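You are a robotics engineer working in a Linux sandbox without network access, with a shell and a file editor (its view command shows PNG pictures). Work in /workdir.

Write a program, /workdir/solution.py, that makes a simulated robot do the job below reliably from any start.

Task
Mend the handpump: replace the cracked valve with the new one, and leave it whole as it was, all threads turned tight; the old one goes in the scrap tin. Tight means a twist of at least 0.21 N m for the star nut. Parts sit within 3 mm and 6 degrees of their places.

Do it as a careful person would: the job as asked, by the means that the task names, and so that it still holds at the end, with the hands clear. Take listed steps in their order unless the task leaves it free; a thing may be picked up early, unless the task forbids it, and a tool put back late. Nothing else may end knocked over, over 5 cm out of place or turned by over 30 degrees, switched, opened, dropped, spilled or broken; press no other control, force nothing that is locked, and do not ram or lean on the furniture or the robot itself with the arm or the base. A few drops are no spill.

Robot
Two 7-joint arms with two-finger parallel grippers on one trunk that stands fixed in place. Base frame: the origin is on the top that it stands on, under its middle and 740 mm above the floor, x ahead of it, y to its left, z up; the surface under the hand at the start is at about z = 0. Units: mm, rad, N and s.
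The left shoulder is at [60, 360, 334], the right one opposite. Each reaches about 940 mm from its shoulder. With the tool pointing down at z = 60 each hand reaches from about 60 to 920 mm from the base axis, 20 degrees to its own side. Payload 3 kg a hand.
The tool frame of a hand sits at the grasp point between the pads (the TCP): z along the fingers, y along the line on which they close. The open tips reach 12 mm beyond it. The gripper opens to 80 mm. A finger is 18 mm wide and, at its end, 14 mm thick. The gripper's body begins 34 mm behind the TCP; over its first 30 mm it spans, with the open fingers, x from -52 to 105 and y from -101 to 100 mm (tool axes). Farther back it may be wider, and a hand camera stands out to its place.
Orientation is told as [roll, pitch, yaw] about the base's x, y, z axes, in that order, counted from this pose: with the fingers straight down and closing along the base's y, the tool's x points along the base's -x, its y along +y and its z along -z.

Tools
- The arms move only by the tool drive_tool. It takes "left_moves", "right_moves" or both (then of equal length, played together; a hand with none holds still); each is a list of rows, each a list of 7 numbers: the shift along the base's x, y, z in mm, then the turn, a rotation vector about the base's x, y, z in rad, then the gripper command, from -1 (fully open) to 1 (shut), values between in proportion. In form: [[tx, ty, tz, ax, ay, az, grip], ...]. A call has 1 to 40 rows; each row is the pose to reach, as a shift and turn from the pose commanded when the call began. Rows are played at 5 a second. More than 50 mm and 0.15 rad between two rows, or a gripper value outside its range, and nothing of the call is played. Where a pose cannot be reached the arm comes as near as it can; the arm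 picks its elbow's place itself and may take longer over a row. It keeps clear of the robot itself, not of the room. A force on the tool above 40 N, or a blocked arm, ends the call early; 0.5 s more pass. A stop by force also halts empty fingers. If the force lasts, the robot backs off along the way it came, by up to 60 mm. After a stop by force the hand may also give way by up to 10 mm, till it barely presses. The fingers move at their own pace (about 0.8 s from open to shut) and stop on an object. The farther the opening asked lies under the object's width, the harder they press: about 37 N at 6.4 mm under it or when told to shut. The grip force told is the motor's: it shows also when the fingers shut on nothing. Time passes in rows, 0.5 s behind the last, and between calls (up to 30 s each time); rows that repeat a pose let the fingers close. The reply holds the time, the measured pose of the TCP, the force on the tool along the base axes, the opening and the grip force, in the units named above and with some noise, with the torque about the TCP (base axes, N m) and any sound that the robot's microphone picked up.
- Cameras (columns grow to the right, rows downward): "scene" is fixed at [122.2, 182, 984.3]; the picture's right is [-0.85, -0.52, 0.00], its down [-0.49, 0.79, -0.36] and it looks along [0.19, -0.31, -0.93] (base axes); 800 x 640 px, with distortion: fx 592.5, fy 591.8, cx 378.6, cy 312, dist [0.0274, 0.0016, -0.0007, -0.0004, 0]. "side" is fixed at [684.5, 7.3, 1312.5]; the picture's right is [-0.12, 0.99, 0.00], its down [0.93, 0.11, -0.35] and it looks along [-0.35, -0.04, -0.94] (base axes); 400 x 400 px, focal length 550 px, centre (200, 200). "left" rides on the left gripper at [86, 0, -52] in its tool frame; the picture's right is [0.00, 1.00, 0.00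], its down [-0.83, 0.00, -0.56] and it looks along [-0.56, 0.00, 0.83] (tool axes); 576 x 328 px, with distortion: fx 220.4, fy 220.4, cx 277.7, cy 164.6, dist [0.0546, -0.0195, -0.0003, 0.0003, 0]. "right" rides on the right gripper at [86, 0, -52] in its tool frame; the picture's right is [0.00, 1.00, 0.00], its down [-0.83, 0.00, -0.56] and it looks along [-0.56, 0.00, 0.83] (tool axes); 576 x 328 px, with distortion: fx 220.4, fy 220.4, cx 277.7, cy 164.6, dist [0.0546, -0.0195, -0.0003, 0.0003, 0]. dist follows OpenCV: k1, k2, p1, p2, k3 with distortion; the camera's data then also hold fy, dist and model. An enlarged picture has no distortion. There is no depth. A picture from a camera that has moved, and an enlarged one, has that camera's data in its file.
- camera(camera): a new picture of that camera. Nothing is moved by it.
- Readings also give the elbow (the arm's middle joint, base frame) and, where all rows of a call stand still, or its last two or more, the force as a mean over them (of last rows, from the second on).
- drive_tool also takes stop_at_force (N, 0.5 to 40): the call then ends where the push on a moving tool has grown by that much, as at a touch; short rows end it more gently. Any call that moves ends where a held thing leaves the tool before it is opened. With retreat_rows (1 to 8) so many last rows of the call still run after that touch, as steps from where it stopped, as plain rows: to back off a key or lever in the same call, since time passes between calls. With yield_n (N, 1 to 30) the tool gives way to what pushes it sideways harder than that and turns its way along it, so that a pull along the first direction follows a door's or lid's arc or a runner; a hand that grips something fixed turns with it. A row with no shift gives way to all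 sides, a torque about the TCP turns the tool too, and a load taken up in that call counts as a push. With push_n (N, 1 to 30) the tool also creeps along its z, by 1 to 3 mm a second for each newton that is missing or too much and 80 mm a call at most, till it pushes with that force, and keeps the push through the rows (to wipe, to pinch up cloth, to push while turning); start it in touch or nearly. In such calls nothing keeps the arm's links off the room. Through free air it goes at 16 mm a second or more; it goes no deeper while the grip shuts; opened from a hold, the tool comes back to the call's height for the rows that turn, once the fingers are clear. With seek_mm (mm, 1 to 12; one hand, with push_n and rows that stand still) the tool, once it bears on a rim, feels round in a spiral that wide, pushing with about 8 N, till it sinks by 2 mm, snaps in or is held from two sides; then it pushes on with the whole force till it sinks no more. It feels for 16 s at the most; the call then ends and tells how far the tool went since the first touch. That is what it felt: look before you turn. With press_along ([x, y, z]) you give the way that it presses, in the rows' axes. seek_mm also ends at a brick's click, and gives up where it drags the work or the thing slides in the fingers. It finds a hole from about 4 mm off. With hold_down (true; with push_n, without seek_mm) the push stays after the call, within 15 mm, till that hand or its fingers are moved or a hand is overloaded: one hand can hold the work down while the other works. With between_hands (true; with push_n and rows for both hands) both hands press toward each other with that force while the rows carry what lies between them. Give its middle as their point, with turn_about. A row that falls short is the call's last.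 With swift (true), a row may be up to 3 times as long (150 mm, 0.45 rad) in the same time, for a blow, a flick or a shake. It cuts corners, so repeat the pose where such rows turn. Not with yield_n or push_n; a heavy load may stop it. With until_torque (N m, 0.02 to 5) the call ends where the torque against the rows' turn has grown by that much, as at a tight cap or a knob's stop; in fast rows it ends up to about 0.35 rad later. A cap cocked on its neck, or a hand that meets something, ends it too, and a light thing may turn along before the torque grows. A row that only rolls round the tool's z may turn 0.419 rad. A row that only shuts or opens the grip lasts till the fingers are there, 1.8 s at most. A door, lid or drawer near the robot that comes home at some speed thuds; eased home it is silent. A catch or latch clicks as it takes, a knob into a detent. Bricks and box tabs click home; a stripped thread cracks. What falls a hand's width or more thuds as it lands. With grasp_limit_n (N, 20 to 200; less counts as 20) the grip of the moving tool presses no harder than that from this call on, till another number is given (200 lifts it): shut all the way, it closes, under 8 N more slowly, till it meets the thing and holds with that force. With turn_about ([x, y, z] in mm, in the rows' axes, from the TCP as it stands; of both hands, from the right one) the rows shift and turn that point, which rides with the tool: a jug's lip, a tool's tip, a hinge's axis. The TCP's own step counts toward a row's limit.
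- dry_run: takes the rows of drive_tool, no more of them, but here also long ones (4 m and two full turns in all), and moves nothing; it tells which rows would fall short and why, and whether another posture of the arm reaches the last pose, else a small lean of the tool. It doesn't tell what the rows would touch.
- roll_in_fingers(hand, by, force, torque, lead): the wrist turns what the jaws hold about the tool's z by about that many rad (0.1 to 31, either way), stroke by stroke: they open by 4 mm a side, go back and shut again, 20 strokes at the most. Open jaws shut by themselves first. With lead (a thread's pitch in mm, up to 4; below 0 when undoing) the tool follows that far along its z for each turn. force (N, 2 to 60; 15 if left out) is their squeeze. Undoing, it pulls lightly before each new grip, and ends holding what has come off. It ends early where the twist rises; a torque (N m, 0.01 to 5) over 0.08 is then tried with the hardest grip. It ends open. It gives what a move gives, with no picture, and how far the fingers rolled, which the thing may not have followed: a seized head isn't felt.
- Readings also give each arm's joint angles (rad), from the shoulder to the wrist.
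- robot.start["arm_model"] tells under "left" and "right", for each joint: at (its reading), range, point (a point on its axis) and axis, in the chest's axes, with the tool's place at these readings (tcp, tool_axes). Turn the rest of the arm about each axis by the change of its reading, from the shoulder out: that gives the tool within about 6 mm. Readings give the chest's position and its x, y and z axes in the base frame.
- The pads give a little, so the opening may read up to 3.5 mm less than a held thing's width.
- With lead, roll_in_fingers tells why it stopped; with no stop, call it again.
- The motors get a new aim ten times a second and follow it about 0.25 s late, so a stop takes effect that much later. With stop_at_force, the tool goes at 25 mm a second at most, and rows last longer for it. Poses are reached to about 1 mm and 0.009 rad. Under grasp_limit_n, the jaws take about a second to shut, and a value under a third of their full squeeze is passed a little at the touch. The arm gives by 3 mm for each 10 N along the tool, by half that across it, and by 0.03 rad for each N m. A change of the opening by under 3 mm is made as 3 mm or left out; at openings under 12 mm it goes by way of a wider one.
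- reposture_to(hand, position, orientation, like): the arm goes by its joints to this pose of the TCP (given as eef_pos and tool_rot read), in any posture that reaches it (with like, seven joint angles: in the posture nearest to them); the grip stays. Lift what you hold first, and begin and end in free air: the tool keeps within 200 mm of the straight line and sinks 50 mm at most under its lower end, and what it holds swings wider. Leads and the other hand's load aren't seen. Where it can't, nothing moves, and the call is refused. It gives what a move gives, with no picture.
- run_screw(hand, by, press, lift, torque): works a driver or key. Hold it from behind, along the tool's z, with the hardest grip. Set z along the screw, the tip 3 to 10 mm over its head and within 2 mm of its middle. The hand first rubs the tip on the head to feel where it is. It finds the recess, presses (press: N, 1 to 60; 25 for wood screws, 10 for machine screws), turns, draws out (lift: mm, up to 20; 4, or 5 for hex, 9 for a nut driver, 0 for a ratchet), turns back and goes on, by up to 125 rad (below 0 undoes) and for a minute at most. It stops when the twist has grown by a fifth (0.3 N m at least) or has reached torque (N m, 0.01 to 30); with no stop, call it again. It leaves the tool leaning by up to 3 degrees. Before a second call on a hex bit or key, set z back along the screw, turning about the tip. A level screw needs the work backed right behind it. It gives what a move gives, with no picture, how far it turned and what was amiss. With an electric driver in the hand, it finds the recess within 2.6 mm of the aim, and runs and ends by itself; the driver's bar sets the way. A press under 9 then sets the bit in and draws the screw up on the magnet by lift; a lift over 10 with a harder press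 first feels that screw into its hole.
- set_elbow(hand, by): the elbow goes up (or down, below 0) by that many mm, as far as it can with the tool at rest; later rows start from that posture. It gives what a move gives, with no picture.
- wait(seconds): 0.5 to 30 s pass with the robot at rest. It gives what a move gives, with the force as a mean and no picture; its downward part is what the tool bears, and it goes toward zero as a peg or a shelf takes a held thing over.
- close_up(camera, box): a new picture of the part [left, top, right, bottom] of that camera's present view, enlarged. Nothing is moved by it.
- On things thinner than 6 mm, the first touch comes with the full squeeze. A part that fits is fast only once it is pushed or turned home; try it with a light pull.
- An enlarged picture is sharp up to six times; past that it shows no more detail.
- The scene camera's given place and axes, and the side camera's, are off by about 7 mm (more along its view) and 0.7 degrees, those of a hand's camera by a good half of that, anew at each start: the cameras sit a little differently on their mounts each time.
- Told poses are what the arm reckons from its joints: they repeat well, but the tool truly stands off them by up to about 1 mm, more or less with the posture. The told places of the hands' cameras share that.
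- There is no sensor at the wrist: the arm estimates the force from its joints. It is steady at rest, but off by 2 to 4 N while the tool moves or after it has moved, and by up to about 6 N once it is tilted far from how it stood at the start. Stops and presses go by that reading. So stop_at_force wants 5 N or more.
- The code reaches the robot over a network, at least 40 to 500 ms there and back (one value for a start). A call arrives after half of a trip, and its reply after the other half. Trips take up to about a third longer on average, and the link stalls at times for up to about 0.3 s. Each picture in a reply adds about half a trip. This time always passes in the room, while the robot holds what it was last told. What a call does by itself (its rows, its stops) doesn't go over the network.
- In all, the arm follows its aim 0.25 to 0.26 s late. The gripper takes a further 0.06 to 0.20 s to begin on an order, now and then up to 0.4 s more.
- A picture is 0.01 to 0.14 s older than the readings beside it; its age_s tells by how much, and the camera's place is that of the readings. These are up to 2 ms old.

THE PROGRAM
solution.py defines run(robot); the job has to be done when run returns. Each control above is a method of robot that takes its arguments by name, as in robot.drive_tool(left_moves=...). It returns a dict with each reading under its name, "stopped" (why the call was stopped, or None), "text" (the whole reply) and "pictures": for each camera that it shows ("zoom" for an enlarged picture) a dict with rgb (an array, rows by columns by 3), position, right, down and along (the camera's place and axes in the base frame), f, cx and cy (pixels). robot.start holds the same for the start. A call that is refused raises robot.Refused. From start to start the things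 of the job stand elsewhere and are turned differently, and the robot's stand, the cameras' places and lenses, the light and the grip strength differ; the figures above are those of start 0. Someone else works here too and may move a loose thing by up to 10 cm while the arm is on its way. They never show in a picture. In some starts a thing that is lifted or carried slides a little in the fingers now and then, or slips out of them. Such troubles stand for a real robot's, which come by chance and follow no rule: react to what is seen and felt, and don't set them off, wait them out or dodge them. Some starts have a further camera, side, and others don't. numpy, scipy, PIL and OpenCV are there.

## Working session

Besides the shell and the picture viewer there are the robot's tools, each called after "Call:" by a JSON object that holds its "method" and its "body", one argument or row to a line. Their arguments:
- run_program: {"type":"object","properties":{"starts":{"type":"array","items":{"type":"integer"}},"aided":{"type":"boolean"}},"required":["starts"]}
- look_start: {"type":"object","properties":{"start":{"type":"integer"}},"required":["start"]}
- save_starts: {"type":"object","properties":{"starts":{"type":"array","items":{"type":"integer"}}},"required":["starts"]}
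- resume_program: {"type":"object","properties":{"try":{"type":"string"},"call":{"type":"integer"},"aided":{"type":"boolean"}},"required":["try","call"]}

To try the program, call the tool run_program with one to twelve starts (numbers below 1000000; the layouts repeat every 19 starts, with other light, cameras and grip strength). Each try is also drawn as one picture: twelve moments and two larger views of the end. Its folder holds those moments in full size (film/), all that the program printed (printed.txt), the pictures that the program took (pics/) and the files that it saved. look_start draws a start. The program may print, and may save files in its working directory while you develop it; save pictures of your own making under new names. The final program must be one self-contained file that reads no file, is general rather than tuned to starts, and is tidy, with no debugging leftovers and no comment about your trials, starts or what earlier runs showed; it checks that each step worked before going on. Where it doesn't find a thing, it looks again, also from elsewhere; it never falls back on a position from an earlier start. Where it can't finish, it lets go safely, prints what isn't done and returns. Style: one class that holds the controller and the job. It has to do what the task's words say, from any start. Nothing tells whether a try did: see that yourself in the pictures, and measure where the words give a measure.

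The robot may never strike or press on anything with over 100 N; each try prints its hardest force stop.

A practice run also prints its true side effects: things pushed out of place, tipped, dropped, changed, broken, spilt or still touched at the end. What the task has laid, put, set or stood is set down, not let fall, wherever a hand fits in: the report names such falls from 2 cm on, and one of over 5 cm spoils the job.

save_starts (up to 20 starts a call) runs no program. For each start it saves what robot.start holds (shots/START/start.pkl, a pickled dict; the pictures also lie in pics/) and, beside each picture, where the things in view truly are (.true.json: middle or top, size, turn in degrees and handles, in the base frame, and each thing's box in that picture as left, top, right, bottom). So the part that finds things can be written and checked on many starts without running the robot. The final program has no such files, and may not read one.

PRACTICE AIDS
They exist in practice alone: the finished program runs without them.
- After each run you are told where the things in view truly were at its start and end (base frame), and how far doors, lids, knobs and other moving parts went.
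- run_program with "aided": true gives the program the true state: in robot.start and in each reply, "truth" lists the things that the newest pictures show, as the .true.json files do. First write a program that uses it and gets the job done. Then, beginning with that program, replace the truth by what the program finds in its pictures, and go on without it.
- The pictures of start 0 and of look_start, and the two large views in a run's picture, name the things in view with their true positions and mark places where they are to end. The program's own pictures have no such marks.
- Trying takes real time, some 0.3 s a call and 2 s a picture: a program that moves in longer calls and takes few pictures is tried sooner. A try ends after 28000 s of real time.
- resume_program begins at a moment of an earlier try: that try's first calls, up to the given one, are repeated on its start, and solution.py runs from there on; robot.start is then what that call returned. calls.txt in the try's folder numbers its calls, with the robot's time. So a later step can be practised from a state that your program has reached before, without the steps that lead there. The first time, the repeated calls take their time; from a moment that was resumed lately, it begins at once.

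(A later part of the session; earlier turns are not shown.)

```bash
cd /workdir/dev; sed -n 880,1354p core.py
```

```text
    def fit_load(self, name, held, views, axes, swung):
        """A held part's frame in the tool. A slide is likelier than a swing, and that than any other change."""
        tool, (ahead, across, up), size = views[0]["tool"], axes.T, SHAPES[name]["size"]
        at, pivot, fits = tool @ held, put(np.linalg.inv(held), PAD), []
        slides = np.pad([3 * up, size / 100 * ahead, 0.4 * across], ((0, 0), (0, 3)))
        swings = np.pad([0.06 * across, 0.04 * at[:3, 2] * (name == "barrel"), 0.01 * ahead], ((0, 0), (3, 0)))
        angles = np.linspace(0, swung, 1 + int(abs(swung) / 0.15))
        for doubt, moves, angles in ((0, slides, [0]), (0.05, np.vstack([slides, swings]), angles),
                                     (0.1, tumbling(size / 12, 0.15), [*angles, -0.4, 0.4])):
            if doubt < 0.1 or max(fit[0] for fit in fits) < 0.6:
                seeds = [nudge(at, np.array([*-slide * size * up, *angle * across]), put(tool, PAD))
                         for slide in (0, 0.1, 0.2, 0.35) for angle in angles]
                for start in (at, self.match(name, views, seeds, moves, tries=40 * len(moves), pivot=pivot)[0][2]):
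                    found, share = self.refine(name, views, start, moves, pivot)
                    fits.append((share - doubt, found))
        share, at = max(fits, key=lambda fit: fit[0])
        return np.linalg.inv(tool) @ at if share > 0.3 else held

    # ------------------------------------------------------------ picking and placing

    def is_bare(self, points):
        """Whether the first pictures show nothing but table at the points."""
        tones = [sample(view["tone"], project(view, points[None]), 9)[0] for view in self.overview]
        return np.any([(np.abs(tone) < [0.1, 0.12, 0.9]).all(1) for tone in tones], axis=0).mean() > 0.95

    def elbow_room(self, name, at):
        """How far a part that stands there is from the other things, less what it needs."""
        points = put(at, SKINS[name][::3])
        least = distance(points, self.things(name)) - 40
        need = 185 if name == "barrel" else 115
        for other in ("base", "tin", "new valve", "old valve", "barrel"):
            if other != name and other in self.where:
                least = min(least, np.linalg.norm(at[:2, 3] - self.where[other][:2, 3]) - max(need, 150 * (other == "barrel")))
        return least

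    def spots(self, name, start):
        """Free places on the table for a part, the best first: near, in the open, and with nothing on the way."""
        found, model, base = [], SHAPES[name], self.where["base"]
        low, foot = self.things(name, "base", "barrel", "robot"), model["solids"][0]["points"][::4] * [1, 1, 0] @ base[:3, :3].T
        for x, y in itertools.product(range(150, 511, 20), range(-440, 441, 20)):
            at = frame([x, y, 0], base[:3, :3])
            if self.elbow_room(name, at) > 0 and self.is_bare(np.vstack([
                    ring(share * (model["size"] + 25), 0, x, y, 12) for share in (0.3, 0.65, 1)])):
                line = np.linspace([*start[:2], 12], [x, y, 12], 10)
                apart = np.linalg.norm(line[:, :2] - base[:2, 3], axis=1)
                crossing = 2.5 * (distance((line[2:, None] + foot).reshape(-1, 3), low) < 12) + 6 * (apart.min() < min(apart[0] - 8, 130))
                found.append((np.hypot(x - start[0], y - start[1]) / 100 + max(0, 300 - x) / 60 + crossing, at))
        return sorted(found, key=lambda item: item[0])

    def target(self, name, goal):
        if goal == "tin":
            return self.where["tin"] @ frame([0, 0, TIN_FLOOR])
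        return self.home(name) @ frame([0, 0, THREAD * name.endswith("nut")])

    def has_arrived(self, name, goal):
        at = self.where[name]
        if goal == "aside":
            return slant(at) < 0.05 and at[2, 3] < 3 and self.elbow_room(name, at) > -20
        off = np.linalg.inv(self.where["tin"] if goal == "tin" else self.home(name)) @ at
        if goal == "tin":
            return (np.abs(middle(SHAPES[name], off)) < [40, 25, 24]).all()
        return np.linalg.norm(off[:3, 3]) < 2.6 and slant(off) < 0.07 and (name != "barrel" or abs(heading(off)) < 0.07)

    def swing(self, hand):
        """The yaws between which a hand turns its nut, clockwise end first."""
        inner = wrap(2 * heading(self.where["base"])) / 2 - SIDE[hand] * rad(91)
        return sorted([inner, inner - SIDE[hand] * STROKE])

    def placing_tilts(self, name, held, start, goal):
        """(cost, tilt) to put down a held part: upright, so that it falls upright, or lying as it was taken."""
        upright = upright_tilt(held)
        if goal == "tin":
            tilts = [(0, upright), (0, wrap(upright + np.pi))]
        elif goal == "pump" or abs(upright - start[4]) < 0.3:
            tilts = [(0, upright)]
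        else:
            tilts = [(6 * abs(upright - tilt), tilt) for tilt in (upright, *rad([-61, -52, -43, 33, 40, 46]))
                     if 0 < tilt / upright <= 1 and (name != "barrel" or abs(upright - tilt) < 0.3)]
            tilts += [(12, start[4])] * (name == "barrel")
        return [(cost, tilt) for cost, tilt in tilts if TILTS[0] <= tilt <= TILTS[1]]

    def placings(self, hand, name, held, width, start, goal, spots):
        """Ways to put down a part that is held at the start pose: (cost, its frame, the hand's pose), best first."""
        model, things, options = SHAPES[name], self.things(name), []
        gap = min(80, width + (23 if name == "barrel" else 12))
        for extra, tilt in self.placing_tilts(name, held, start, goal):
            level = holding_pose(model, held, self.target(name, goal)[:3, 3] if goal == "pump" else np.zeros(3), 0, tilt)
            stood, group = tool_frame(level) @ held, []
            if self.crowding(level, gap, [], [(model, stood)]) == np.inf:
                continue
            for cost, at in spots if goal == "aside" else [(0, self.target(name, goal))]:
                yaws = -SIDE[hand] * rad(np.arange(-150, 256, 30 if goal == "aside" else 15))
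                if name == "barrel" and abs(tilt - start[4]) < 0.3 > slant(stood) or name == "barrel" and goal == "pump":
                    yaws = heading(at) - heading(stood) + np.arange(-2, 3, 1 if goal == "aside" else 2) * np.pi
                elif name.endswith("nut") and goal == "pump":
                    yaws = self.swing(hand)[1:] if name.startswith(hand) and abs(tilt - NUT_TILT) < 0.2 else []
                for yaw in yaws:
                    pose = holding_pose(model, held, at[:3, 3], yaw, tilt)
                    effort = self.strain(hand, pose) + (1 if name == "barrel" else 0.4) * abs(yaw - start[3])
                    if name == "barrel" and slant(stood) > 0.4:
                        azimuth = np.arctan2(pose[1] - 360 * SIDE[hand], pose[0] - 60)
                        effort += 5 * abs(np.cos(yaw - azimuth)) + 2 * self.rng.random()
                    group.append((extra + cost + effort, at, pose))
            options += sorted(group, key=lambda option: option[0])[:40]

        def tightness(at, pose):
            apart = distance(put(tool_frame(pose) @ held, SKINS[name]), things) if goal == "aside" else FAR
            return self.crowding(pose, gap, things) + (FAR - apart) / 20 if apart > 15 else np.inf
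        return cheapest(options, tightness)

    def grasps(self, name, goal):
        """Ways to take a part, best first: (cost, hand, pose, height, width, the best poses to put it at the goal)."""
        at, model, options, sequels = self.where[name], SHAPES[name], [], {}
        axis, upright = at[:3, 2], slant(at) < 0.1
        spots = self.spots(name, middle(model, at))[:40] if goal == "aside" else None
        first = heading(at) if upright else np.arctan2(axis[1], axis[0])
        yaws = first + np.arange(-24, 25) * np.pi / 12
        tilts = rad([0, 12.5, 25] if upright else [-55, -45, -30, -15, 0, 15, 25, 35, 45])
        for hand, (rank, (height, width)), yaw, tilt in itertools.product(SIDE, enumerate(model["grips"]), yaws, tilts):
            pose, skew = pad_pose(put(at, [0, 0, height]), yaw, tilt), abs(axis @ turn(yaw)[:, 1])
            askew = abs(np.sin(yaw - heading(at))) if name == "barrel" and slant(at) < 0.3 else 0
            if skew < 0.3:
                options.append((self.strain(hand, pose) + 15 * skew + 8 * askew + 1.5 * rank, hand, pose, height, width, []))

        def further_cost(hand, pose, height, width, ends):
            cost = self.crowding(pose, min(80, width + 22), self.things(name), [(model, at)])
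            if cost == np.inf:
                return cost
            held = self.gripped(pose, at, height)
            key = (hand, height, round(pose[3]), *held[:3, 2].round(1), *held[:3, 0].round(1) * (name == "barrel"))
            if key not in sequels:
                sequels[key] = list(itertools.islice(self.placings(hand, name, held, width, pose, goal, spots), 4))
            ends += [end for total, _, end in sequels[key] if total < sequels[key][0][0] + 3]
            return cost + (sequels[key][0][0] if ends else np.inf)
        return cheapest(options, further_cost)

    def can_go_on(self, hand, way, pose, ends):
        """Whether the arm, having gone the way to the pose, can go on to one of the end poses."""
        return any(IN_REACH in self.dry_run(hand, way + [pose, pose + 100 * UP, end + 80 * UP, end]) for end in ends)

    @staticmethod
    def gripped(pose, at, height):
        """A part's frame in the tool once the jaws have centred and squared it."""
        held = np.linalg.inv(tool_frame(pose)) @ at
        point, axis = put(held, [0, 0, height]), held[:3, 2]
        return nudge(held, np.array([0, -point[1], 0, *np.cross(axis, axis * [1, 0, 1])]), point)

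    def pick(self, name, goal):
        """Takes a part and lifts it, after two looks at it; returns without it if it is not where it was."""
        at, above = self.where[name], 70 if name == "barrel" else 110
        plans = (itertools.islice(self.grasps(name, plan), 60) for plan in dict.fromkeys((goal, "aside")))
        for _, hand, pose, height, width, ends in itertools.chain.from_iterable(plans):
            self.make_way_for(hand)
            way = self.route(hand, pose + above * UP, [pose])
            if way and (slant(at) < 0.3 or self.can_go_on(hand, way, pose, ends)):
                break
        else:
            del self.where[name]
            raise RuntimeError("no hand can take the " + name)
        self.travel(hand, pose + above * UP, way)
        views = []
        for rise in (above, 40):
            self.move(hand, pose + rise * UP, gap=min(80, width + 22), step=20, rest=1)
            views += self.close_views(hand, name, self.where[name])
            if not self.confirm(name, views):
                self.move(hand, pose + above * UP)
                del self.where[name]
                return
            new = self.where[name]
            shift = put(new, [0, 0, height]) - put(at, [0, 0, height])
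            if np.linalg.norm(shift) > 8 or new[:3, 2] @ at[:3, 2] < 0.98:
                return
            spin = wrap(heading(new) - heading(at)) if name == "barrel" and slant(at) < 0.1 else 0
            pose, at = pose + [*shift, spin, 0], new
        if not self.move(hand, pose + 35 * UP, pose, step=5, rest=1, stop_at_force=15):
            del self.where[name]
            raise RuntimeError("the hand met something on its way down to the " + name)
        del self.where[name]
        if abs(self.grip(hand, 0) - width + 1) > (4 if slant(at) < 0.1 else 9):
            raise RuntimeError("the jaws did not shut on the " + name)
        self.load[hand] = name, self.gripped(pose, at, height), width
        rise = 44 if slant(at) < 0.1 else 30 + 0.9 * SHAPES[name]["size"]
        if not self.move(hand, pose + rise * UP, step=6, rest=2):
            del self.load[hand]
            raise RuntimeError("the %s does not lift" % name)
        self.check_load(hand, pose[4] - upright_tilt(self.load[hand][1]) if name == "barrel" else 0)

    def place(self, hand, goal):
        """Carries the held part to the goal, or aside if it cannot go there as it is held, and sets it down."""
        name, held, width = self.load[hand]
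        model, way = SHAPES[name], None
        self.make_way_for(hand)
        for goal in dict.fromkeys((goal, "aside")):
            spots = self.spots(name, self.pose[hand]) if goal == "aside" else None
            above = {"aside": 24, "tin": 60, "pump": 26 if name.endswith("nut") else 44}[goal]
            for _, at, pose in self.placings(hand, name, held, width, self.pose[hand], goal, spots):
                way = self.route(hand, pose + above * UP, [pose])
                if way:
                    break
            if way:
                break
        else:
            raise RuntimeError("there is no way to put down the " + name)
        self.travel(hand, pose + above * UP, way)
        if goal == "tin":
            if not self.confirm("tin", [self.view(hand)]):
                del self.where["tin"]
                return
            at = self.target(name, goal)
            if np.linalg.norm(at[:2, 3] - pose[:2]) > 25:
                return
        for attempt in range(3):
            pose = self.line_up(hand, at, pose, above, goal == "pump")
            high = self.touch_down(hand, pose)
            if goal == "pump" and high > 2.8 and (attempt or name.endswith("nut")):
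                high = self.feel_in(hand, pose)
            if high < (2.8 if goal == "pump" else 9 + model["size"] / 5):
                break
            self.move(hand, pose + above * UP, step=8)
        else:
            self.refusals[name] = True
            raise RuntimeError("the %s does not go down into its place" % name)
        if name.endswith("nut") and goal == "pump":
            self.catch_thread(hand)
        else:
            self.let_go(hand)

    def line_up(self, hand, at, pose, above, exact):
        """Looks at the load and brings it right over its place; returns the pose that sets it down."""
        for _ in range(3):
            before = upright_tilt(self.load[hand][1])
            self.check_load(hand)
            name, held, _ = self.load[hand]
            yaw, tilt = pose[3], np.clip(pose[4] + wrap(upright_tilt(held) - before), *TILTS)
            if name == "barrel" and exact:
                yaw += wrap(heading(at) - heading(tool_frame([0, 0, 0, yaw, tilt]) @ held))
            pose = holding_pose(SHAPES[name], held, at[:3, 3], yaw, tilt)
            moved = np.abs((pose + above * UP - self.pose[hand]) * [1, 1, 0.3, 60, 60]).max()
            self.move(hand, pose + above * UP, step=8, rest=1)
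            if moved < 2 or not exact:
                break
        return pose

    def feel_in(self, hand, pose):
        """Feels round for the hole with a part that bears on a rim; returns its height above the pose."""
        self.play(hand, [(self.pose[hand], 0)] * 2, push_n=8, seek_mm=4, press_along=[0, 0, -1])
        self.take_reading(hand)
        return self.pose[hand][2] - pose[2]

    def let_go(self, hand):
        """Opens the hand, draws it off, and looks whether the part stands as it was put."""
        name, held, width = self.load.pop(hand)
        at = tool_frame(self.pose[hand]) @ held
        self.grip(hand, min(80, width + (23 if name == "barrel" else 12)))
        self.where[name], views = self.levelled(name, at), []
        for rise in (45, 50):
            self.move(hand, self.pose[hand] + rise * UP, step=15, rest=1)
            views += self.close_views(hand, name, at)
        if not self.confirm(name, views):
            del self.where[name]

    def recover(self, trouble=None):
        """Looks how the loads sit now; opens and raises each hand that holds nothing and is low."""
        if trouble:
            print("Trouble: %s." % trouble)
        for hand in SIDE:
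            if hand in self.load:
                self.check_load(hand)
            elif self.pose[hand][2] < 300:
                self.grip(hand, min(80, max(self.gap(hand) + 12, 45)))
                for _ in range(3):
                    if self.room([self.pose[hand] + 40 * UP], PALM) > 3:
                        self.move(hand, self.pose[hand] + 40 * UP, step=10)

    def bring(self, name, goal):
        """Gets a part aside, into the tin or onto the pump, whatever becomes of it on the way."""
        self.refusals = {}
        for _ in range(16):
            hand = next((hand for hand, load in self.load.items() if load[0] == name), None)
            try:
                missing = [other for other in ("tin", name)[:1 if hand else 2] if other not in self.where]
                if missing:
                    self.find(*missing)
                elif hand:
                    self.place(hand, "aside" if self.refusals.pop(name, False) else goal)
                elif name in self.threaded or self.has_arrived(name, goal):
                    return
                else:
                    self.pick(name, goal)
            except (RuntimeError, self.robot.Refused) as trouble:
                self.recover(trouble)
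        raise RuntimeError("the %s could not be put in its place" % name)

    # ------------------------------------------------------------ the nuts

    def nut_pose(self, hand, rise, yaw):
        """The pose that holds a nut that stands so far up its stud."""
        return pad_pose(put(self.home(hand + " nut"), [0, 0, NUT["grips"][0][0] + rise]), yaw, NUT_TILT)

    def stroke(self, hand, rise, start, end, squeeze=0):
        """Steps that let go of the nut at the end yaw, swing back, take it and turn it to there."""
        arc = [self.nut_pose(hand, rise, yaw) for yaw in np.linspace(start, end, 4)]
        return [(pose, 39) for pose in arc[::-1] + arc[:1]] + [(pose, squeeze) for pose in arc + arc[-1:]]

    def work(self, hand, steps):
        """Plays strokes. After a stop it lets go and returns gently to their last pose."""
        if self.play(hand, steps, swift=True):
            return True
        self.grip(hand, 42)
        self.move(hand, steps[-1][0], step=5)
        return False

    def is_fast(self, hand):
        """Whether the held nut resists a light pull."""
        pose = self.pose[hand]
        self.move(hand, pose + 2.8 * UP, rest=2)
        fast = self.tool(hand)[2, 3] - pose[2] < 1.7 or self.now[hand + "_wrist_force"][2] < -4.5
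        if fast:
            self.move(hand, pose)
        return fast

    def sight_nut(self, hand):
        """Comes down to above a nut, with looks at the pump that set the camera and the arm's reckoning right."""
        name, views = hand + " nut", [view for view in self.overview if view["hand"] == hand]
        over = self.nut_pose(hand, 160, np.mean(self.swing(hand)))
        self.grip(hand, 60)
        for pose in (over + [0, 0, 0, SIDE[hand] * 0.8, -NUT_TILT], over + [0, 0, 0, -SIDE[hand] * 0.5, -NUT_TILT], over - 115 * UP):
            if self.go(hand, pose):
                self.move(hand, pose)
                views += [self.view(hand)] + [view for view in [self.view(hand, middle(NUT, self.home(name)), 45)] if view]
                seen = self.calibrate(hand, views, self.where["base"])
                if len(self.threaded) == 2:
                    self.note_pump(frame([*seen[:2, 3], 0], seen[:3, :3]))
                shift = (self.home(name) - seen @ np.linalg.inv(self.where["base"]) @ self.home(name))[:3, 3]
                self.shift[hand] += shift
                self.take_reading(hand, frame(shift) @ self.aim[hand])
                for view in views:
                    view["tool"], view["eye"] = frame(shift) @ view["tool"], frame(shift) @ view["eye"]

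    def undo(self, hand):
        """Turns a nut off its stud and ends holding it."""
        name, (clockwise, anticlockwise) = hand + " nut", self.swing(hand)
        self.make_way_for(hand)
        self.sight_nut(hand)
        self.travel(hand, self.nut_pose(hand, 40, (clockwise + anticlockwise) / 2))
        if not self.move(hand, self.nut_pose(hand, 25, clockwise), self.nut_pose(hand, 0, clockwise), gap=46, step=5, stop_at_force=15):
            raise RuntimeError("the hand met something on its way down to the " + name)
        if abs(self.grip(hand, 0) - 30) > 3:
            raise RuntimeError("the jaws did not shut on the " + name)
        self.move(hand, *[self.nut_pose(hand, 0, yaw) for yaw in np.linspace(clockwise, anticlockwise, 7)[1:]])
        done = 1
        while self.gap(hand) > 35 or self.is_fast(hand):
            if done > 2 * STROKES:
                raise RuntimeError("the %s does not come off" % name)
            count = int(np.clip(STROKES - 2 - done, 1, 4))
            self.work(hand, [step for k in range(done + 1, done + count + 1)
                             for step in self.stroke(hand, THREAD * min(1, k / STROKES), clockwise, anticlockwise)])
            done += count
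        self.threaded.remove(name)
        del self.where[name]
        pose = self.nut_pose(hand, THREAD, anticlockwise)
        self.load[hand] = name, np.linalg.inv(tool_frame(pose)) @ self.target(name, "pump"), 31
        try:
            self.move(hand, pose + 14 * UP, step=4)
            self.move(hand, self.nut_pose(hand, 30, (clockwise + anticlockwise) / 2) + [0, 18 * SIDE[hand], 0, 0, 0], step=15)
        except RuntimeError as trouble:
            self.recover(trouble)

    def catch_thread(self, hand):
        """Turns the nut that bears on its stud, under a light push, till it resists a pull."""
        name, (clockwise, anticlockwise) = self.load.pop(hand)[0], self.swing(hand)
        centre = self.home(name)[:3, 3]
        pose = self.pose[hand] - 1.5 * UP
        arc = [np.array([*(centre + turn(angle) @ (pose[:3] - centre)), pose[3] + angle, pose[4]]) for angle in np.linspace(0, -STROKE, 7)]
        self.move(hand, *arc, arc[-1] + 1.5 * UP)
        for _ in range(10):
            if self.gap(hand) < 35 and self.is_fast(hand):
                self.threaded.add(name)
                self.where[name] = self.target(name, "pump")
                return
            self.move(hand, self.nut_pose(hand, THREAD, clockwise), step=2)
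            steps = self.stroke(hand, THREAD, anticlockwise, clockwise)
            self.work(hand, steps[:6] + [(pose - 1.5 * UP, gap) for pose, gap in steps[5:]] + steps[-1:])
            if self.gap(hand) < 25:
                raise RuntimeError("the %s has fallen off its stud" % name)
        self.load[hand] = name, np.linalg.inv(tool_frame(self.pose[hand])) @ self.target(name, "pump"), 31
        self.refusals[name] = True
        self.move(hand, self.pose[hand] + 20 * UP, step=4)
        raise RuntimeError("the %s does not catch its thread" % name)

    def twist(self, hand):
        return -float(self.tool(hand)[:3, 2] @ self.now[hand + "_wrist_torque"]) / np.cos(NUT_TILT)

    def tighten(self, hand):
        """Runs a started nut down with a light grip, then turns it by small steps till it is tight."""
        name, (clockwise, anticlockwise) = hand + " nut", self.swing(hand)
        self.grip(hand, 39)
        self.move(hand, self.nut_pose(hand, THREAD, clockwise), step=3)
        for done in range(1, STROKES - 4, 4):
            self.work(hand, [step for k in range(done + 1, done + 5)
                             for step in self.stroke(hand, THREAD * (1 - k / STROKES), anticlockwise, clockwise, 27)])
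        twists = [0.0]
        for _ in range(24):
            self.work(hand, self.stroke(hand, 0, anticlockwise, clockwise)[:5])
            for yaw in np.linspace(anticlockwise, clockwise, 4)[1:]:
                self.grip(hand, 0)
                self.move(hand, self.nut_pose(hand, 0, yaw), rest=1)
                held = self.twist(hand)
                self.grip(hand, 39)
                twists.append(held - self.twist(hand))
                if twists[-1] > TIGHT + 2 * TWIST_ERROR or min(twists[-2:]) > TIGHT + TWIST_ERROR:
                    return self.leave_nut(hand)
        raise RuntimeError("the %s does not come tight" % name)

    def leave_nut(self, hand):
        """Draws the hand off a tight nut and looks whether that is down on the flange."""
        name, yaw = hand + " nut", np.mean(self.swing(hand))
        self.grip(hand, 46)
        self.move(hand, self.nut_pose(hand, 0, yaw), self.nut_pose(hand, 40, yaw), step=12, rest=1)
        self.where[name] = self.home(name)
        views, lift = self.close_views(hand, name, self.where[name]), np.eye(6)[2:3] * 3
        at, share = self.refine(name, views, self.match(name, views, [self.where[name]], lift)[0][2], lift)
        if share > 0.4 and at[2, 3] > NUT_Z + 2:
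            raise RuntimeError("the %s is tight before it is down" % name)

    # ------------------------------------------------------------ the job

    def steps(self):
        yield "finding the things", self.survey
        for hand in SIDE:
            yield "undoing the %s nut" % hand, lambda hand=hand: self.undo(hand)
            yield "laying the %s nut aside" % hand, lambda hand=hand: self.bring(hand + " nut", "aside")
        yield "lifting off the barrel", lambda: self.bring("barrel", "aside")
        yield "putting the cracked valve in the tin", self.scrap_valve
        yield "seating the new valve", lambda: self.bring("new valve", "pump")
        yield "putting the barrel back", lambda: self.bring("barrel", "pump")
        for hand in SIDE:
            yield "starting the %s nut" % hand, lambda hand=hand: self.bring(hand + " nut", "pump")
            yield "tightening the %s nut" % hand, lambda hand=hand: self.tighten(hand)

    def scrap_valve(self):
        self.where["old valve"] = self.home("old valve")
        self.bring("old valve", "tin")

    def mend(self):
        steps = list(self.steps())
        try:
            while steps:
                steps[0][1]()
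                print("Done: %s." % steps.pop(0)[0])
        except (RuntimeError, self.robot.Refused) as trouble:
            print("Stopped: %s. Not done: %s." % (trouble, "; ".join(text for text, _ in steps)))
        self.clear_away()

    def clear_away(self):
        """Sets down what is still held and takes the hands out of the way."""
        for action in (self.lay_aside, self.lay_down_here, lambda hand: self.recover(), self.stand_by):
            for hand in SIDE:
                try:
                    action(hand)
                except (RuntimeError, self.robot.Refused) as trouble:
                    print("While clearing away: %s." % trouble)

    def lay_aside(self, hand):
        if hand in self.load:
            self.place(hand, "aside")

    def lay_down_here(self, hand):
        if hand in self.load:
            self.move(hand, self.pose[hand] * (1 - UP), step=5, stop_at_force=10)
            self.let_go(hand)


def run(robot):
    Mender(robot).mend()
```

```bash
cd /workdir/dev; cat tail.py; cat t6.py; cat t7.py; cat rec.py; cat fake.py; cat mk.sh; cat sm.py
```

```text
# ================================================================ practice only
import pickle, time, traceback, copy
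TRUE = {"barrel": "pump barrel", "old valve": "cracked valve", "new valve": "new valve", "left nut": "star nut",
        "right nut": "star nut", "tin": "scrap tin", "pump": "pump barrel", "base": "pump barrel", "leaflet": "leaflet"}


def brief(at):
    return "%s h%.1f s%.1f" % (at[:3, 3].round(1).tolist(), np.degrees(heading(at)), np.degrees(slant(at)))


class Spy:
    def __init__(self, robot):
        self.r, self.start, self.Refused, self.t, self.cpu = robot, robot.start, robot.Refused, 0, time.process_time()
        self.n = 0

    def __getattr__(self, name):
        def call(**kw):
            cpu = time.process_time() - self.cpu
            if cpu > 2.5:
                print("   cpu %.1f" % cpu)
            out = getattr(self.r, name)(**kw)
            self.n += 1
            self.last = out
            self.t, self.cpu = out.get("time", self.t), time.process_time()
            if name == "dry_run" and "every row is in reach" not in out["text"]:
                print("   dry:", out["text"][:60], "...", out["text"][-90:].replace("\n", " "))
            if name != "dry_run" and (out.get("stopped") or "sound" in out.get("text", "").lower() or "seek_mm" in kw):
                hand = "left" if "left_moves" in kw else "right"
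                print("   #%d t%.0f %s stop: %s | F %s | %s" % (self.n, self.t, hand, (out.get("stopped") or "")[:90].replace("the force on the tool changed by as much as was asked", "touch")[:75], out.get(hand + "_wrist_force"),
                      [l for l in out["text"].split("\n") if "sound" in l.lower() or "seek" in l.lower() or "felt" in l.lower()]))
            return out
        return call


class Dev(Mender):
    def __init__(self, robot):
        self.pics, self.cases, self.shares = [], [], []
        super().__init__(Spy(robot))

    def say(self, *text):
        print("#%d t%.0f" % (self.robot.n, self.robot.t), *text)

    def view(self, hand, point=None, radius=0.0):
        view = super().view(hand, point, radius)
        if view:
            view["id"] = len(self.pics)
            self.pics.append(dict(hand=hand, pic=self.robot.last["pictures"][hand if point is None else "zoom"], tool=view["tool"],
                                  gap=self.gap(hand), load=view["load"], truth=self.robot.last.get("truth", []), call=self.robot.n))
        return view

    def case(self, kind, views, **more):
        self.cases.append(copy.deepcopy(dict(kind=kind, views=[v["id"] for v in views], where=self.where, load=self.load,
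                                             mount=self.mount, shift=self.shift, threaded=self.threaded, pose=self.pose, call=self.robot.n, **more)))
        return self.cases[-1]

    def error(self, name, at):
        seen = [t for p in self.pics[-3:] for t in p["truth"] if t["name"] == TRUE[name]]
        if not seen or name == "leaflet":
            return ""
        model = SHAPES["barrel" if name in ("pump", "base") else name]
        centre = put(at, model["middle"] * [0, 0, 1] + ([-20.5, 0, 0] if model is BARREL else 0) + np.array([0, 0, 54 * (name in ("pump", "base"))]))
        seen = [t for t in self.pics[-1]["truth"] if t["name"] == TRUE[name]] or seen
        t = min(seen, key=lambda t: np.linalg.norm(centre - t["centre"]))
        return "err %s true yaw %s tilt %s" % ((centre - t["centre"]).round(1).tolist(), t.get("yaw"), t.get("tilt"))

    def calibrate(self, hand, views, pump=None):
        case = self.case("calibrate", views, hand=hand, pump=pump)
        at = case["out"] = super().calibrate(hand, views, pump)
        self.say("calibrate", hand, (np.linalg.inv(CAMERA) @ self.mount[hand])[:3, 3].round(1), np.degrees(cv2.Rodrigues((np.linalg.inv(CAMERA) @ self.mount[hand])[:3, :3])[0].ravel()).round(2), "shift", self.shift[hand].round(1),
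                 *([brief(at), self.error("pump", at)] if pump is not None else []))
        return at

    def rough_places(self, name, views):
        case = self.case("rough", views, name=name)
        found = case["out"] = super().rough_places(name, views)
        self.say("rough", name, [brief(at) for at in found[:2]])
        return found

    def exact_place(self, name, views, rough):
        case = self.case("exact", views, name=name, rough=rough)
        at, share = case["out"] = super().exact_place(name, views, rough)
        self.say("exact", name, len(views), brief(at), "share %.2f" % share, self.error(name, at))
        return at, share

    def refine(self, *args, **kw):
        at, share = super().refine(*args, **kw)
        self.shares.append(round(float(share), 2))
        return at, share

    def confirm(self, name, views):
        case = self.case("confirm", views, name=name)
        self.shares = []
        ok = super().confirm(name, views)
        case["out"] = ok, self.where[name]
        self.say("confirm", name, ok, brief(self.where[name]), self.shares, self.error(name, self.where[name]))
        return ok

    def check_load(self, hand, *args, **kw):
        case, n, before = self.case("load", [], hand=hand, args=args), len(self.pics), self.load[hand][1]
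        self.shares = []
        out = super().check_load(hand, *args, **kw)
        case["views"], case["out"] = list(range(n, len(self.pics))), self.load[hand][1]
        name, held, _ = self.load[hand]
        tool = tool_frame(self.pose[hand])
        self.say("load", name, brief(tool @ held), "moved", ((tool @ held)[:3, 3] - (tool @ before)[:3, 3]).round(1), self.shares, self.error(name, tool @ held))
        return out

    def travel(self, hand, goal, way=None):
        self.say("travel", hand, goal[:3].round(), np.degrees(goal[3:]).round(), "via", [p[:3].round().tolist() for p in (way or [])[:-1]])
        return super().travel(hand, goal, way)

    def touch_down(self, hand, pose):
        high = super().touch_down(hand, pose)
        self.say("touch_down high %.1f" % high, self.now[hand + "_wrist_force"])
        return high

    def feel_in(self, hand, pose):
        high = super().feel_in(hand, pose)
        self.say("feel_in high %.1f" % high, (self.pose[hand] - pose)[:2].round(1), self.now["text"][:300])
        return high

    def is_fast(self, hand):
        fast = super().is_fast(hand)
        print("fast" if fast else "FREE", end=" ")
        return fast

    def twist(self, hand):
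        value = super().twist(hand)
        print("%.2f" % value, end=" " if self.gap(hand) < 35 else " | ")
        return value

    def dump(self):
        pickle.dump(dict(pics=self.pics, cases=self.cases, table=self.table_tone, mount=self.mount), open("rec.pkl", "wb"))


def script(job):
    job.mend()

#SCRIPT

def run(robot):
    job = Dev(robot)
    try:
        script(job)
    except Exception:
        print("FAILED", traceback.format_exc())
    finally:
        job.say("end")
        job.dump()
        print("\n" * 3000)
# planning with stand-in perception
import sys,time,json,pickle,numpy as np
from core import *
from fake import Fake
np.set_printoptions(suppress=True,linewidth=170)
class F(Fake):
    def drive_tool(s,**kw):
        out=super().drive_tool(**kw)
        for h in SIDE:
            if h+'_moves' in kw:
                g=40*(1-kw[h+'_moves'][-1][6]); s.st[h+'_finger_gap']=max(g,s.width) if g<s.width else g
                if kw.get('stop_at_force')==8:
                    s.st[h+'_eef_pos'][2]+=12; return dict(s.st,stopped='touch')
        return dict(s.st,stopped=None)
class P(Mender):
    verbose=True
    def survey(s):
        tr={t['name']:t for t in s.robot.tr}
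        for f in ('left','right','side'):
            try: tr.update({t['name']:t for t in json.load(open(f'/workdir/shots/{s.robot.k}/pics/000_{f}.true.json'))['things']})
            except FileNotFoundError: pass
        b=tr['pump barrel']['centre']; s.note_pump(frame([b[0]+20,b[1],0]))
        s.where['tin']=frame([*tr['pump scrap']['top'][:2],0],turn(rad(tr['pump scrap']['yaw'])))
        s.where['new valve']=frame([*tr['new valve']['centre'][:2],0])
        l=tr['leaflet']; s.where['leaflet']=frame([*l['centre'][:2],0],turn(rad(l['yaw']+90)))@frame([-96.5,0,0])
        for h in SIDE: s.pose[h]=high_pose(h,*LOOKOUTS[0]); s.aim[h]=tool_frame(s.pose[h]); s.robot.st[h+'_eef_pos']=s.pose[h][:3].tolist(); s.robot.st[h+'_tool_rot']=[0,0,s.pose[h][3]]
        s.now=dict(s.robot.st)
    def is_bare(s,p): return np.abs(p[:,1]).max()<540 and distance(p+[0,0,1],s.things())>10
    def view(s,*a): return None
    def close_views(s,*a): return []
    def confirm(s,*a): return True
    def check_load(s,*a): pass
    def sight_nut(s,h): s.grip(h,60); s.travel(h,s.nut_pose(h,45,np.mean(s.swing(h))))
    def leave_nut(s,h): s.grip(h,46); s.move(h,s.nut_pose(h,40,np.mean(s.swing(h)))); s.where[h+' nut']=s.home(h+' nut')
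    def undo(s,h): s.robot.width=30; s.fast=False; super().undo(h)
    def catch_thread(s,h): s.fast=True; super().catch_thread(h)
    def is_fast(s,h): return s.fast
    def twist(s,h): return float(s.gap(h)<35)
    def pick(s,name,goal): s.robot.width=SHAPES[name]['grips'][0][1]-1; super().pick(name,goal)
    def grasps(s,name,goal):
        t=time.time(); out=super().grasps(name,goal)
        if not out or time.time()-t>16: print('\n  grasps',name,goal,len(out),'%.1fs'%(time.time()-t),[(h[0],*np.degrees(p[3:]).round().tolist(),hh) for h,p,hh,w in out[:4]])
        return out
    def route(s,hand,goal,then=()):
        t=time.time(); out=super().route(hand,goal,then)
        if (hand in s.load and then and 'valve' not in s.load[hand][0] and abs(goal[0]-s.where['base'][0,3])+abs(goal[1]-s.where['base'][1,3])>80) or out is None: print(hand[0],(s.load.get(hand) or ['-'])[0][:5],*goal[:3].round().astype(int),'|',*np.degrees(goal[3:]).round().astype(int),'z',out and max(int(p[2]) for p in out),len(out or []),end='; ')
        return out
if __name__=='__main__':
  for n in sys.argv[1:]:
    r=F(int(n)); r.k=n; r.width=0; t=time.time(); print('=====',n); 
    import builtins,core; core.print=lambda *a:None if a[0].startswith('Done') else builtins.print(*a)
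    P(r).mend(); print('cpu %.0f robot %.0f'%(time.time()-t,r.st['time']))
# replays recorded perception cases: t7.py kinds run...
from rec import *
import sys,time
TRUE = {"barrel": "pump barrel", "old valve": "cracked valve", "new valve": "new valve", "left nut": "star nut","right nut": "star nut", "tin": "scrap tin", "pump": "pump barrel", "leaflet": "leaflet"}
BIAS=np.zeros(3)
def err(name,at,views):
    seen=[t for v in views[::-1] for t in v['truth'] if t['name']==TRUE[name]]
    if not seen or name=='leaflet': return ''
    model=SHAPES['barrel' if name=='pump' else name]
    c=put(at,model['middle']*[0,0,1]+([-20.5,0,0] if model is BARREL else 0)+np.array([0,0,54*(name=='pump')]))
    t=min(seen,key=lambda t:np.linalg.norm(c-t['centre'])); return 'err %s tilt %s'%((c-t['centre']-BIAS).round(1),t.get('tilt'))
if __name__=='__main__':
  kinds=sys.argv[1].split(','); lim=int(sys.argv[2])
  for run in sys.argv[3:]:
    r=Run(run); cnt={}
    b=[t['centre'] for p in r.pics[:4] for t in p['truth'] if t['name']=='pump barrel']
    BIAS=(r.cases[-1]['where']['base'][:3,3]-b[0]-[19.7,0,0])*[1,1,0] if b else np.zeros(3)
    for k,c in enumerate(r.cases):
        name=c.get('name') or (c['load'][c['hand']][0] if c['kind']=='load' else '')
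        if c['kind'] not in kinds and c['kind']+':'+name not in kinds: continue
        cnt[c['kind'],name]=cnt.get((c['kind'],name),0)+1
        if cnt[c['kind'],name]>lim: continue
        m,views=r.job(c); t=time.time(); log=[]
        om,orf=m.match,m.refine
        def mt(*a,**k): o=om(*a,**k); log.append('a%.2f'%o[0][1]); return o
        def rf(*a,**k): o=orf(*a,**k); log.append('s%.2f'%o[1]); return o
        m.match,m.refine=mt,rf
        if c['kind']=='confirm': ok=m.confirm(name,views); out=(ok,brief(m.where[name]),err(name,m.where[name],views),*log)
        if c['kind']=='rough': f=m.rough_places(name,views); out=[brief(a)+' '+err(name,a,views) for a in f[:2]]
        if c['kind']=='exact': at,sh=m.exact_place(name,views,c['rough']); out=(len(views),brief(at),round(sh,2),err(name,at,views))
        if c['kind']=='load':
            m.close_views=lambda *a:views; m.check_load(c['hand'],*c['args']); at=views[0]['tool']@m.load[c['hand']][1]; out=(brief(at),err(name,at,views),*log)
        print(run[4:],k,c['kind'],name,*out,'%.1fs'%(time.time()-t))
import pickle,numpy as np,copy,importlib
import core
from core import *
from show import *
np.set_printoptions(suppress=True,linewidth=170)
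class Run:
    def __init__(s,name):
        s.d=pickle.load(open(f'/workdir/runs/{name}/rec.pkl','rb')); s.cases=s.d['cases']; s.pics=s.d['pics']; s.name=name
    def view(s,i,mount=None):
        p=s.pics[i]; v=read_picture(p['pic']); h=p['hand']
        return dict(v,hand=h,tool=p['tool'],eye=p['tool']@(mount or s.d['mount'])[h],tone=v['tone']-s.d['table'][h],fingers=fingers(p['gap']),truth=p['truth'],gap=p['gap'],id=i,load=p.get('load'))
    def job(s,c,final=False):
        m=Mender.__new__(Mender); m.rng=np.random.default_rng(0); c=copy.deepcopy(c)
        for k in('where','load','mount','shift','pose','threaded'): setattr(m,k,c[k])
        if final: m.mount=s.d['mount']
        m.overview=[s.view(i,m.mount) for i in (0,1)]
        return m,[s.view(i,m.mount) for i in c['views']]
    def of(s,kind,name=None): return [c for c in s.cases if c['kind']==kind and (name is None or c.get('name')==name)]
def brief(at): return "%s h%.1f s%.1f" % (at[:3, 3].round(1).tolist(), np.degrees(heading(at)), np.degrees(slant(at)))
# crude kinematic stand-in, to catch coding errors before a real try
import pickle,json,numpy as np,sys,time
from scipy.spatial.transform import Rotation as R
class Fake:
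    class Refused(Exception): pass
    def __init__(s,n):
        s.start=pickle.load(open(f'/workdir/shots/{n}/start.pkl','rb'))
        s.tr=json.load(open(f'/workdir/shots/{n}/pics/000_scene.true.json'))['things']
        s.start['truth']=s.tr; s.st={k:v for k,v in s.start.items() if k not in('pictures',)}; s.st['text']=''; s.n=0
    def drive_tool(s,**kw):
        for h in('left','right'):
            rows=kw.get(h+'_moves')
            if not rows: continue
            assert 1<=len(rows)<=40
            a=np.array([[0]*7]+rows); k=3 if kw.get('swift') else 1
            assert np.linalg.norm(np.diff(a[:,:3],axis=0),axis=1).max()<=50*k
            r=R.from_rotvec(a[:,3:6]); assert (r[1:]*r[:-1].inv()).magnitude().max()<=0.15*k,(r[1:]*r[:-1].inv()).magnitude().max()
            s.st[h+'_eef_pos']=(np.array(s.st[h+'_eef_pos'])+a[-1,:3]).round(2).tolist()
            s.st[h+'_tool_rot']=(r[-1]*R.from_euler('xyz',s.st[h+'_tool_rot'])).as_euler('xyz').round(4).tolist()
            s.st[h+'_finger_gap']=max(25,40*(1-a[-1,6])); s.st['time']+=0.2*len(rows)+0.7
        return dict(s.st)
    def dry_run(s,**kw): s.n+=1; return {'text':'every row is in reach'}
    def camera(s,camera): return {'pictures':s.start['pictures'],'truth':s.tr if s.st['time']<20 else []}
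    def close_up(s,camera,box): return {'pictures':{'zoom':s.start['pictures'][camera]},'truth':[]}
#!/bin/bash
# mk.sh [script.py]: practice build
cd /workdir/dev && python - "$1" <<'P'
import sys
t=open('tail.py').read()
if sys.argv[1]: t=t.replace('#SCRIPT',open(sys.argv[1]).read())
open('/workdir/solution.py','w').write(open('core.py').read()+t)
P
python -m py_compile /workdir/solution.py && echo built
# sm.py RUNPREFIX: notable lines of each try
import sys,glob,re
for d in sorted(sum((glob.glob(f'/workdir/runs/{p}*') for p in sys.argv[1:]),[]),key=lambda s:(s.split('/')[-1][:3],int(s.split('start')[-1]))):
    L=[l for l in open(d+'/printed.txt').read().split('\n') if l.strip()]
    out=[];dry=0;found=False;last=None;rep=0
    for l in L:
        l=re.sub(r' +',' ',l.replace('np.float64','')); k=None
        n=re.match(r' ?#(\d+)',l); n='#'+n.group(1) if n else ''
        if 'finding the things' in l and 'Done' in l: found=True
        if ' dry:' in l: dry+=1
        elif re.search('Trouble|Stopped|FAILED|Error|While clearing',l): k=l[l.find('Trouble') if 'Trouble' in l else 0:][:130]
        elif 'confirm' in l and 'False' in l: k=l[:60]+l[l.find('err'):][:25]
        elif 'exact' in l and (found or float(re.search(r'share ([\d.]+)',l).group(1))<0.5): k=l[:140]
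        elif ' load ' in l:
            mv=[float(x) for x in re.search(r'moved \[([^\]]*)\]',l).group(1).split()]; sh=max(float(x) for x in re.findall(r'\[([\d., ]+)\]',l[l.find('moved'):])[-1].split(',')) if re.search(r'\] \[[\d., ]+\]',l) else 0
            sh=max(eval(re.search(r'\] (\[[\d., ]+\])',l).group(1)))
            if max(map(abs,mv))>2.5 or sh<0.6: k='%s slide %s %s sh %.2f %s'%(n,l.split(' load ')[1].split(' [')[0],mv,sh,re.search(r' s[\d.]+',l).group(0))
        elif 'touch_down high' in l and abs(float(l.split('high ')[1].split()[0]))>2.5: k=n+' high '+l.split('high ')[1].split()[0]
        elif 'feel_in' in l: k=n+' feel'+l.split('feel_in')[1].split('time')[0]
        elif ' stop: ' in l and 'touch' not in l and 'it sank' not in l: k=l[:150]
        elif ' | ' in l and 'stop' not in l and re.match(r'-?\d',l):
            t=[float(p.split()[0])-float(p.split()[1]) for p in l.split(' | ')[:-1]]; k='tw(%d) '%len(t)+' '.join('%.2f'%x for x in t[-3:])+(' '+l[l.find('Stopped'):][:100] if 'Stopped' in l else '')
        if k:
            if k==last: rep+=1
            else: out.append(k.strip())
            last=k
    print('==',d.split('/')[-1],'dry',dry,'done',sum(l.count('Done:') for l in L),L[-1][-12:],'|',' ; '.join(out[:40]))
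```

```bash
cd /workdir/dev; export OMP_NUM_THREADS=1; (timeout 500 python t7.py "rough:pump,exact:pump" 3 019_start15 019_start1 019_start3 019_start5 > /tmp/a.txt 2>&1 &) ; timeout 500 python t7.py "rough:barrel,exact:barrel" 6 019_start2 019_start4 > /tmp/b.txt 2>&1; sleep 5; cut -c1-230 /tmp/a.txt /tmp/b.txt
```

```text
start15 2 rough pump [377.9, 50.0, 0.0] h0.8 s0.0 err [-1.  -1.6 -0.5] tilt 0 1.3s
start15 3 exact pump 2 [378.4, 51.3, 0.0] h0.8 s0.0 0.61 err [-0.5 -0.2 -0.5] tilt 0 2.1s
start1 2 rough pump [274.5, 52.6, 0.0] h-1.9 s0.0 err [-4.2  2.  -0.5] tilt 0 1.3s
start1 3 exact pump 2 [272.1, 55.2, 0.0] h0.0 s0.0 0.44 err [-6.6  3.9 -0.5] tilt 0 1.8s
start1 4 exact pump 4 [274.1, 52.7, 0.0] h-3.3 s0.0 0.37 err [-4.5  2.6 -0.5] tilt 0 3.5s
start3 2 rough pump [378.6, 100.7, 0.0] h1.6 s0.0 err [-0.5  0.3 -0.5] tilt 0 1.1s
start3 3 exact pump 2 [378.5, 103.4, 0.0] h-0.3 s0.0 0.59 err [-0.6  3.6 -0.5] tilt 0 1.8s
start5 2 rough pump [324.2, 6.1, 0.0] h29.0 s0.0 err [-1.1 -3.6 -0.5] tilt 0 1.2s
start5 3 exact pump 2 [328.3, -3.5, 0.0] h0.5 s0.0 0.64 err [ 0.4 -3.3 -0.5] tilt 0 1.8s
start2 30 rough barrel [259.1, 141.1, 38.8] h154.3 s59.5 err [ 22.6 -10.4  37. ] tilt 61 4.0s
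start2 31 exact barrel 2 [256.4, 140.0, 36.1] h-28.4 s61.1 0.79 err [ 0.5  0.3 -1.6] tilt 61 5.3s
start2 37 rough barrel [286.2, 346.5, 40.2] h-168.5 s70.6 err [16.4  1.7 28.8] tilt 60 [-91.3, 506.0, 66.4] h83.9 s57.0 err [-257.1  102.    41.6] tilt 60 3.2s
start2 38 exact barrel 2 [282.1, 344.2, 35.1] h4.7 s60.6 0.68 err [ 0.3  0.4 -2.1] tilt 60 4.8s
start2 44 rough barrel [281.8, 345.8, 36.2] h175.8 s57.1 err [24.5  1.7 33.1] tilt 55 [391.4, -43.2, 91.1] h-7.4 s81.7 err [ 148.3 -464.7   42.6] tilt 55 3.1s
start2 45 exact barrel 1 [279.0, 342.6, 33.4] h7.5 s55.5 0.85 err [ 0.2  1.  -1.6] tilt 55 3.1s
start2 46 exact barrel 1 [257.1, 362.8, 68.0] h49.4 s59.2 0.25 err [ 61.  -58.8  35.8] tilt 55 3.1s
start2 47 rough barrel [279.6, 347.2, 33.9] h-177.1 s52.6 err [27.   4.2 33.9] tilt 56 [681.6, 601.9, 83.5] h-6.7 s87.6 err [442.4 179.   37.2] tilt 56 6.0s
start2 48 exact barrel 3 [279.2, 343.0, 34.3] h6.9 s55.5 0.76 err [ 0.4  1.2 -0.7] tilt 56 6.0s
start4 22 rough barrel [486.4, -21.8, 39.2] h6.8 s60.4 err [-13.6  -5.1  26.3] tilt 87 3.0s
start4 23 exact barrel 1 [485.1, -23.1, 42.8] h-32.3 s80.9 0.4 err [ 0.1 -3.7  9.7] tilt 87 3.2s
start4 24 exact barrel 2 [484.9, -20.8, 40.8] h-70.0 s80.4 0.47 err [0.2 1.6 7.1] tilt 87 4.7s
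```

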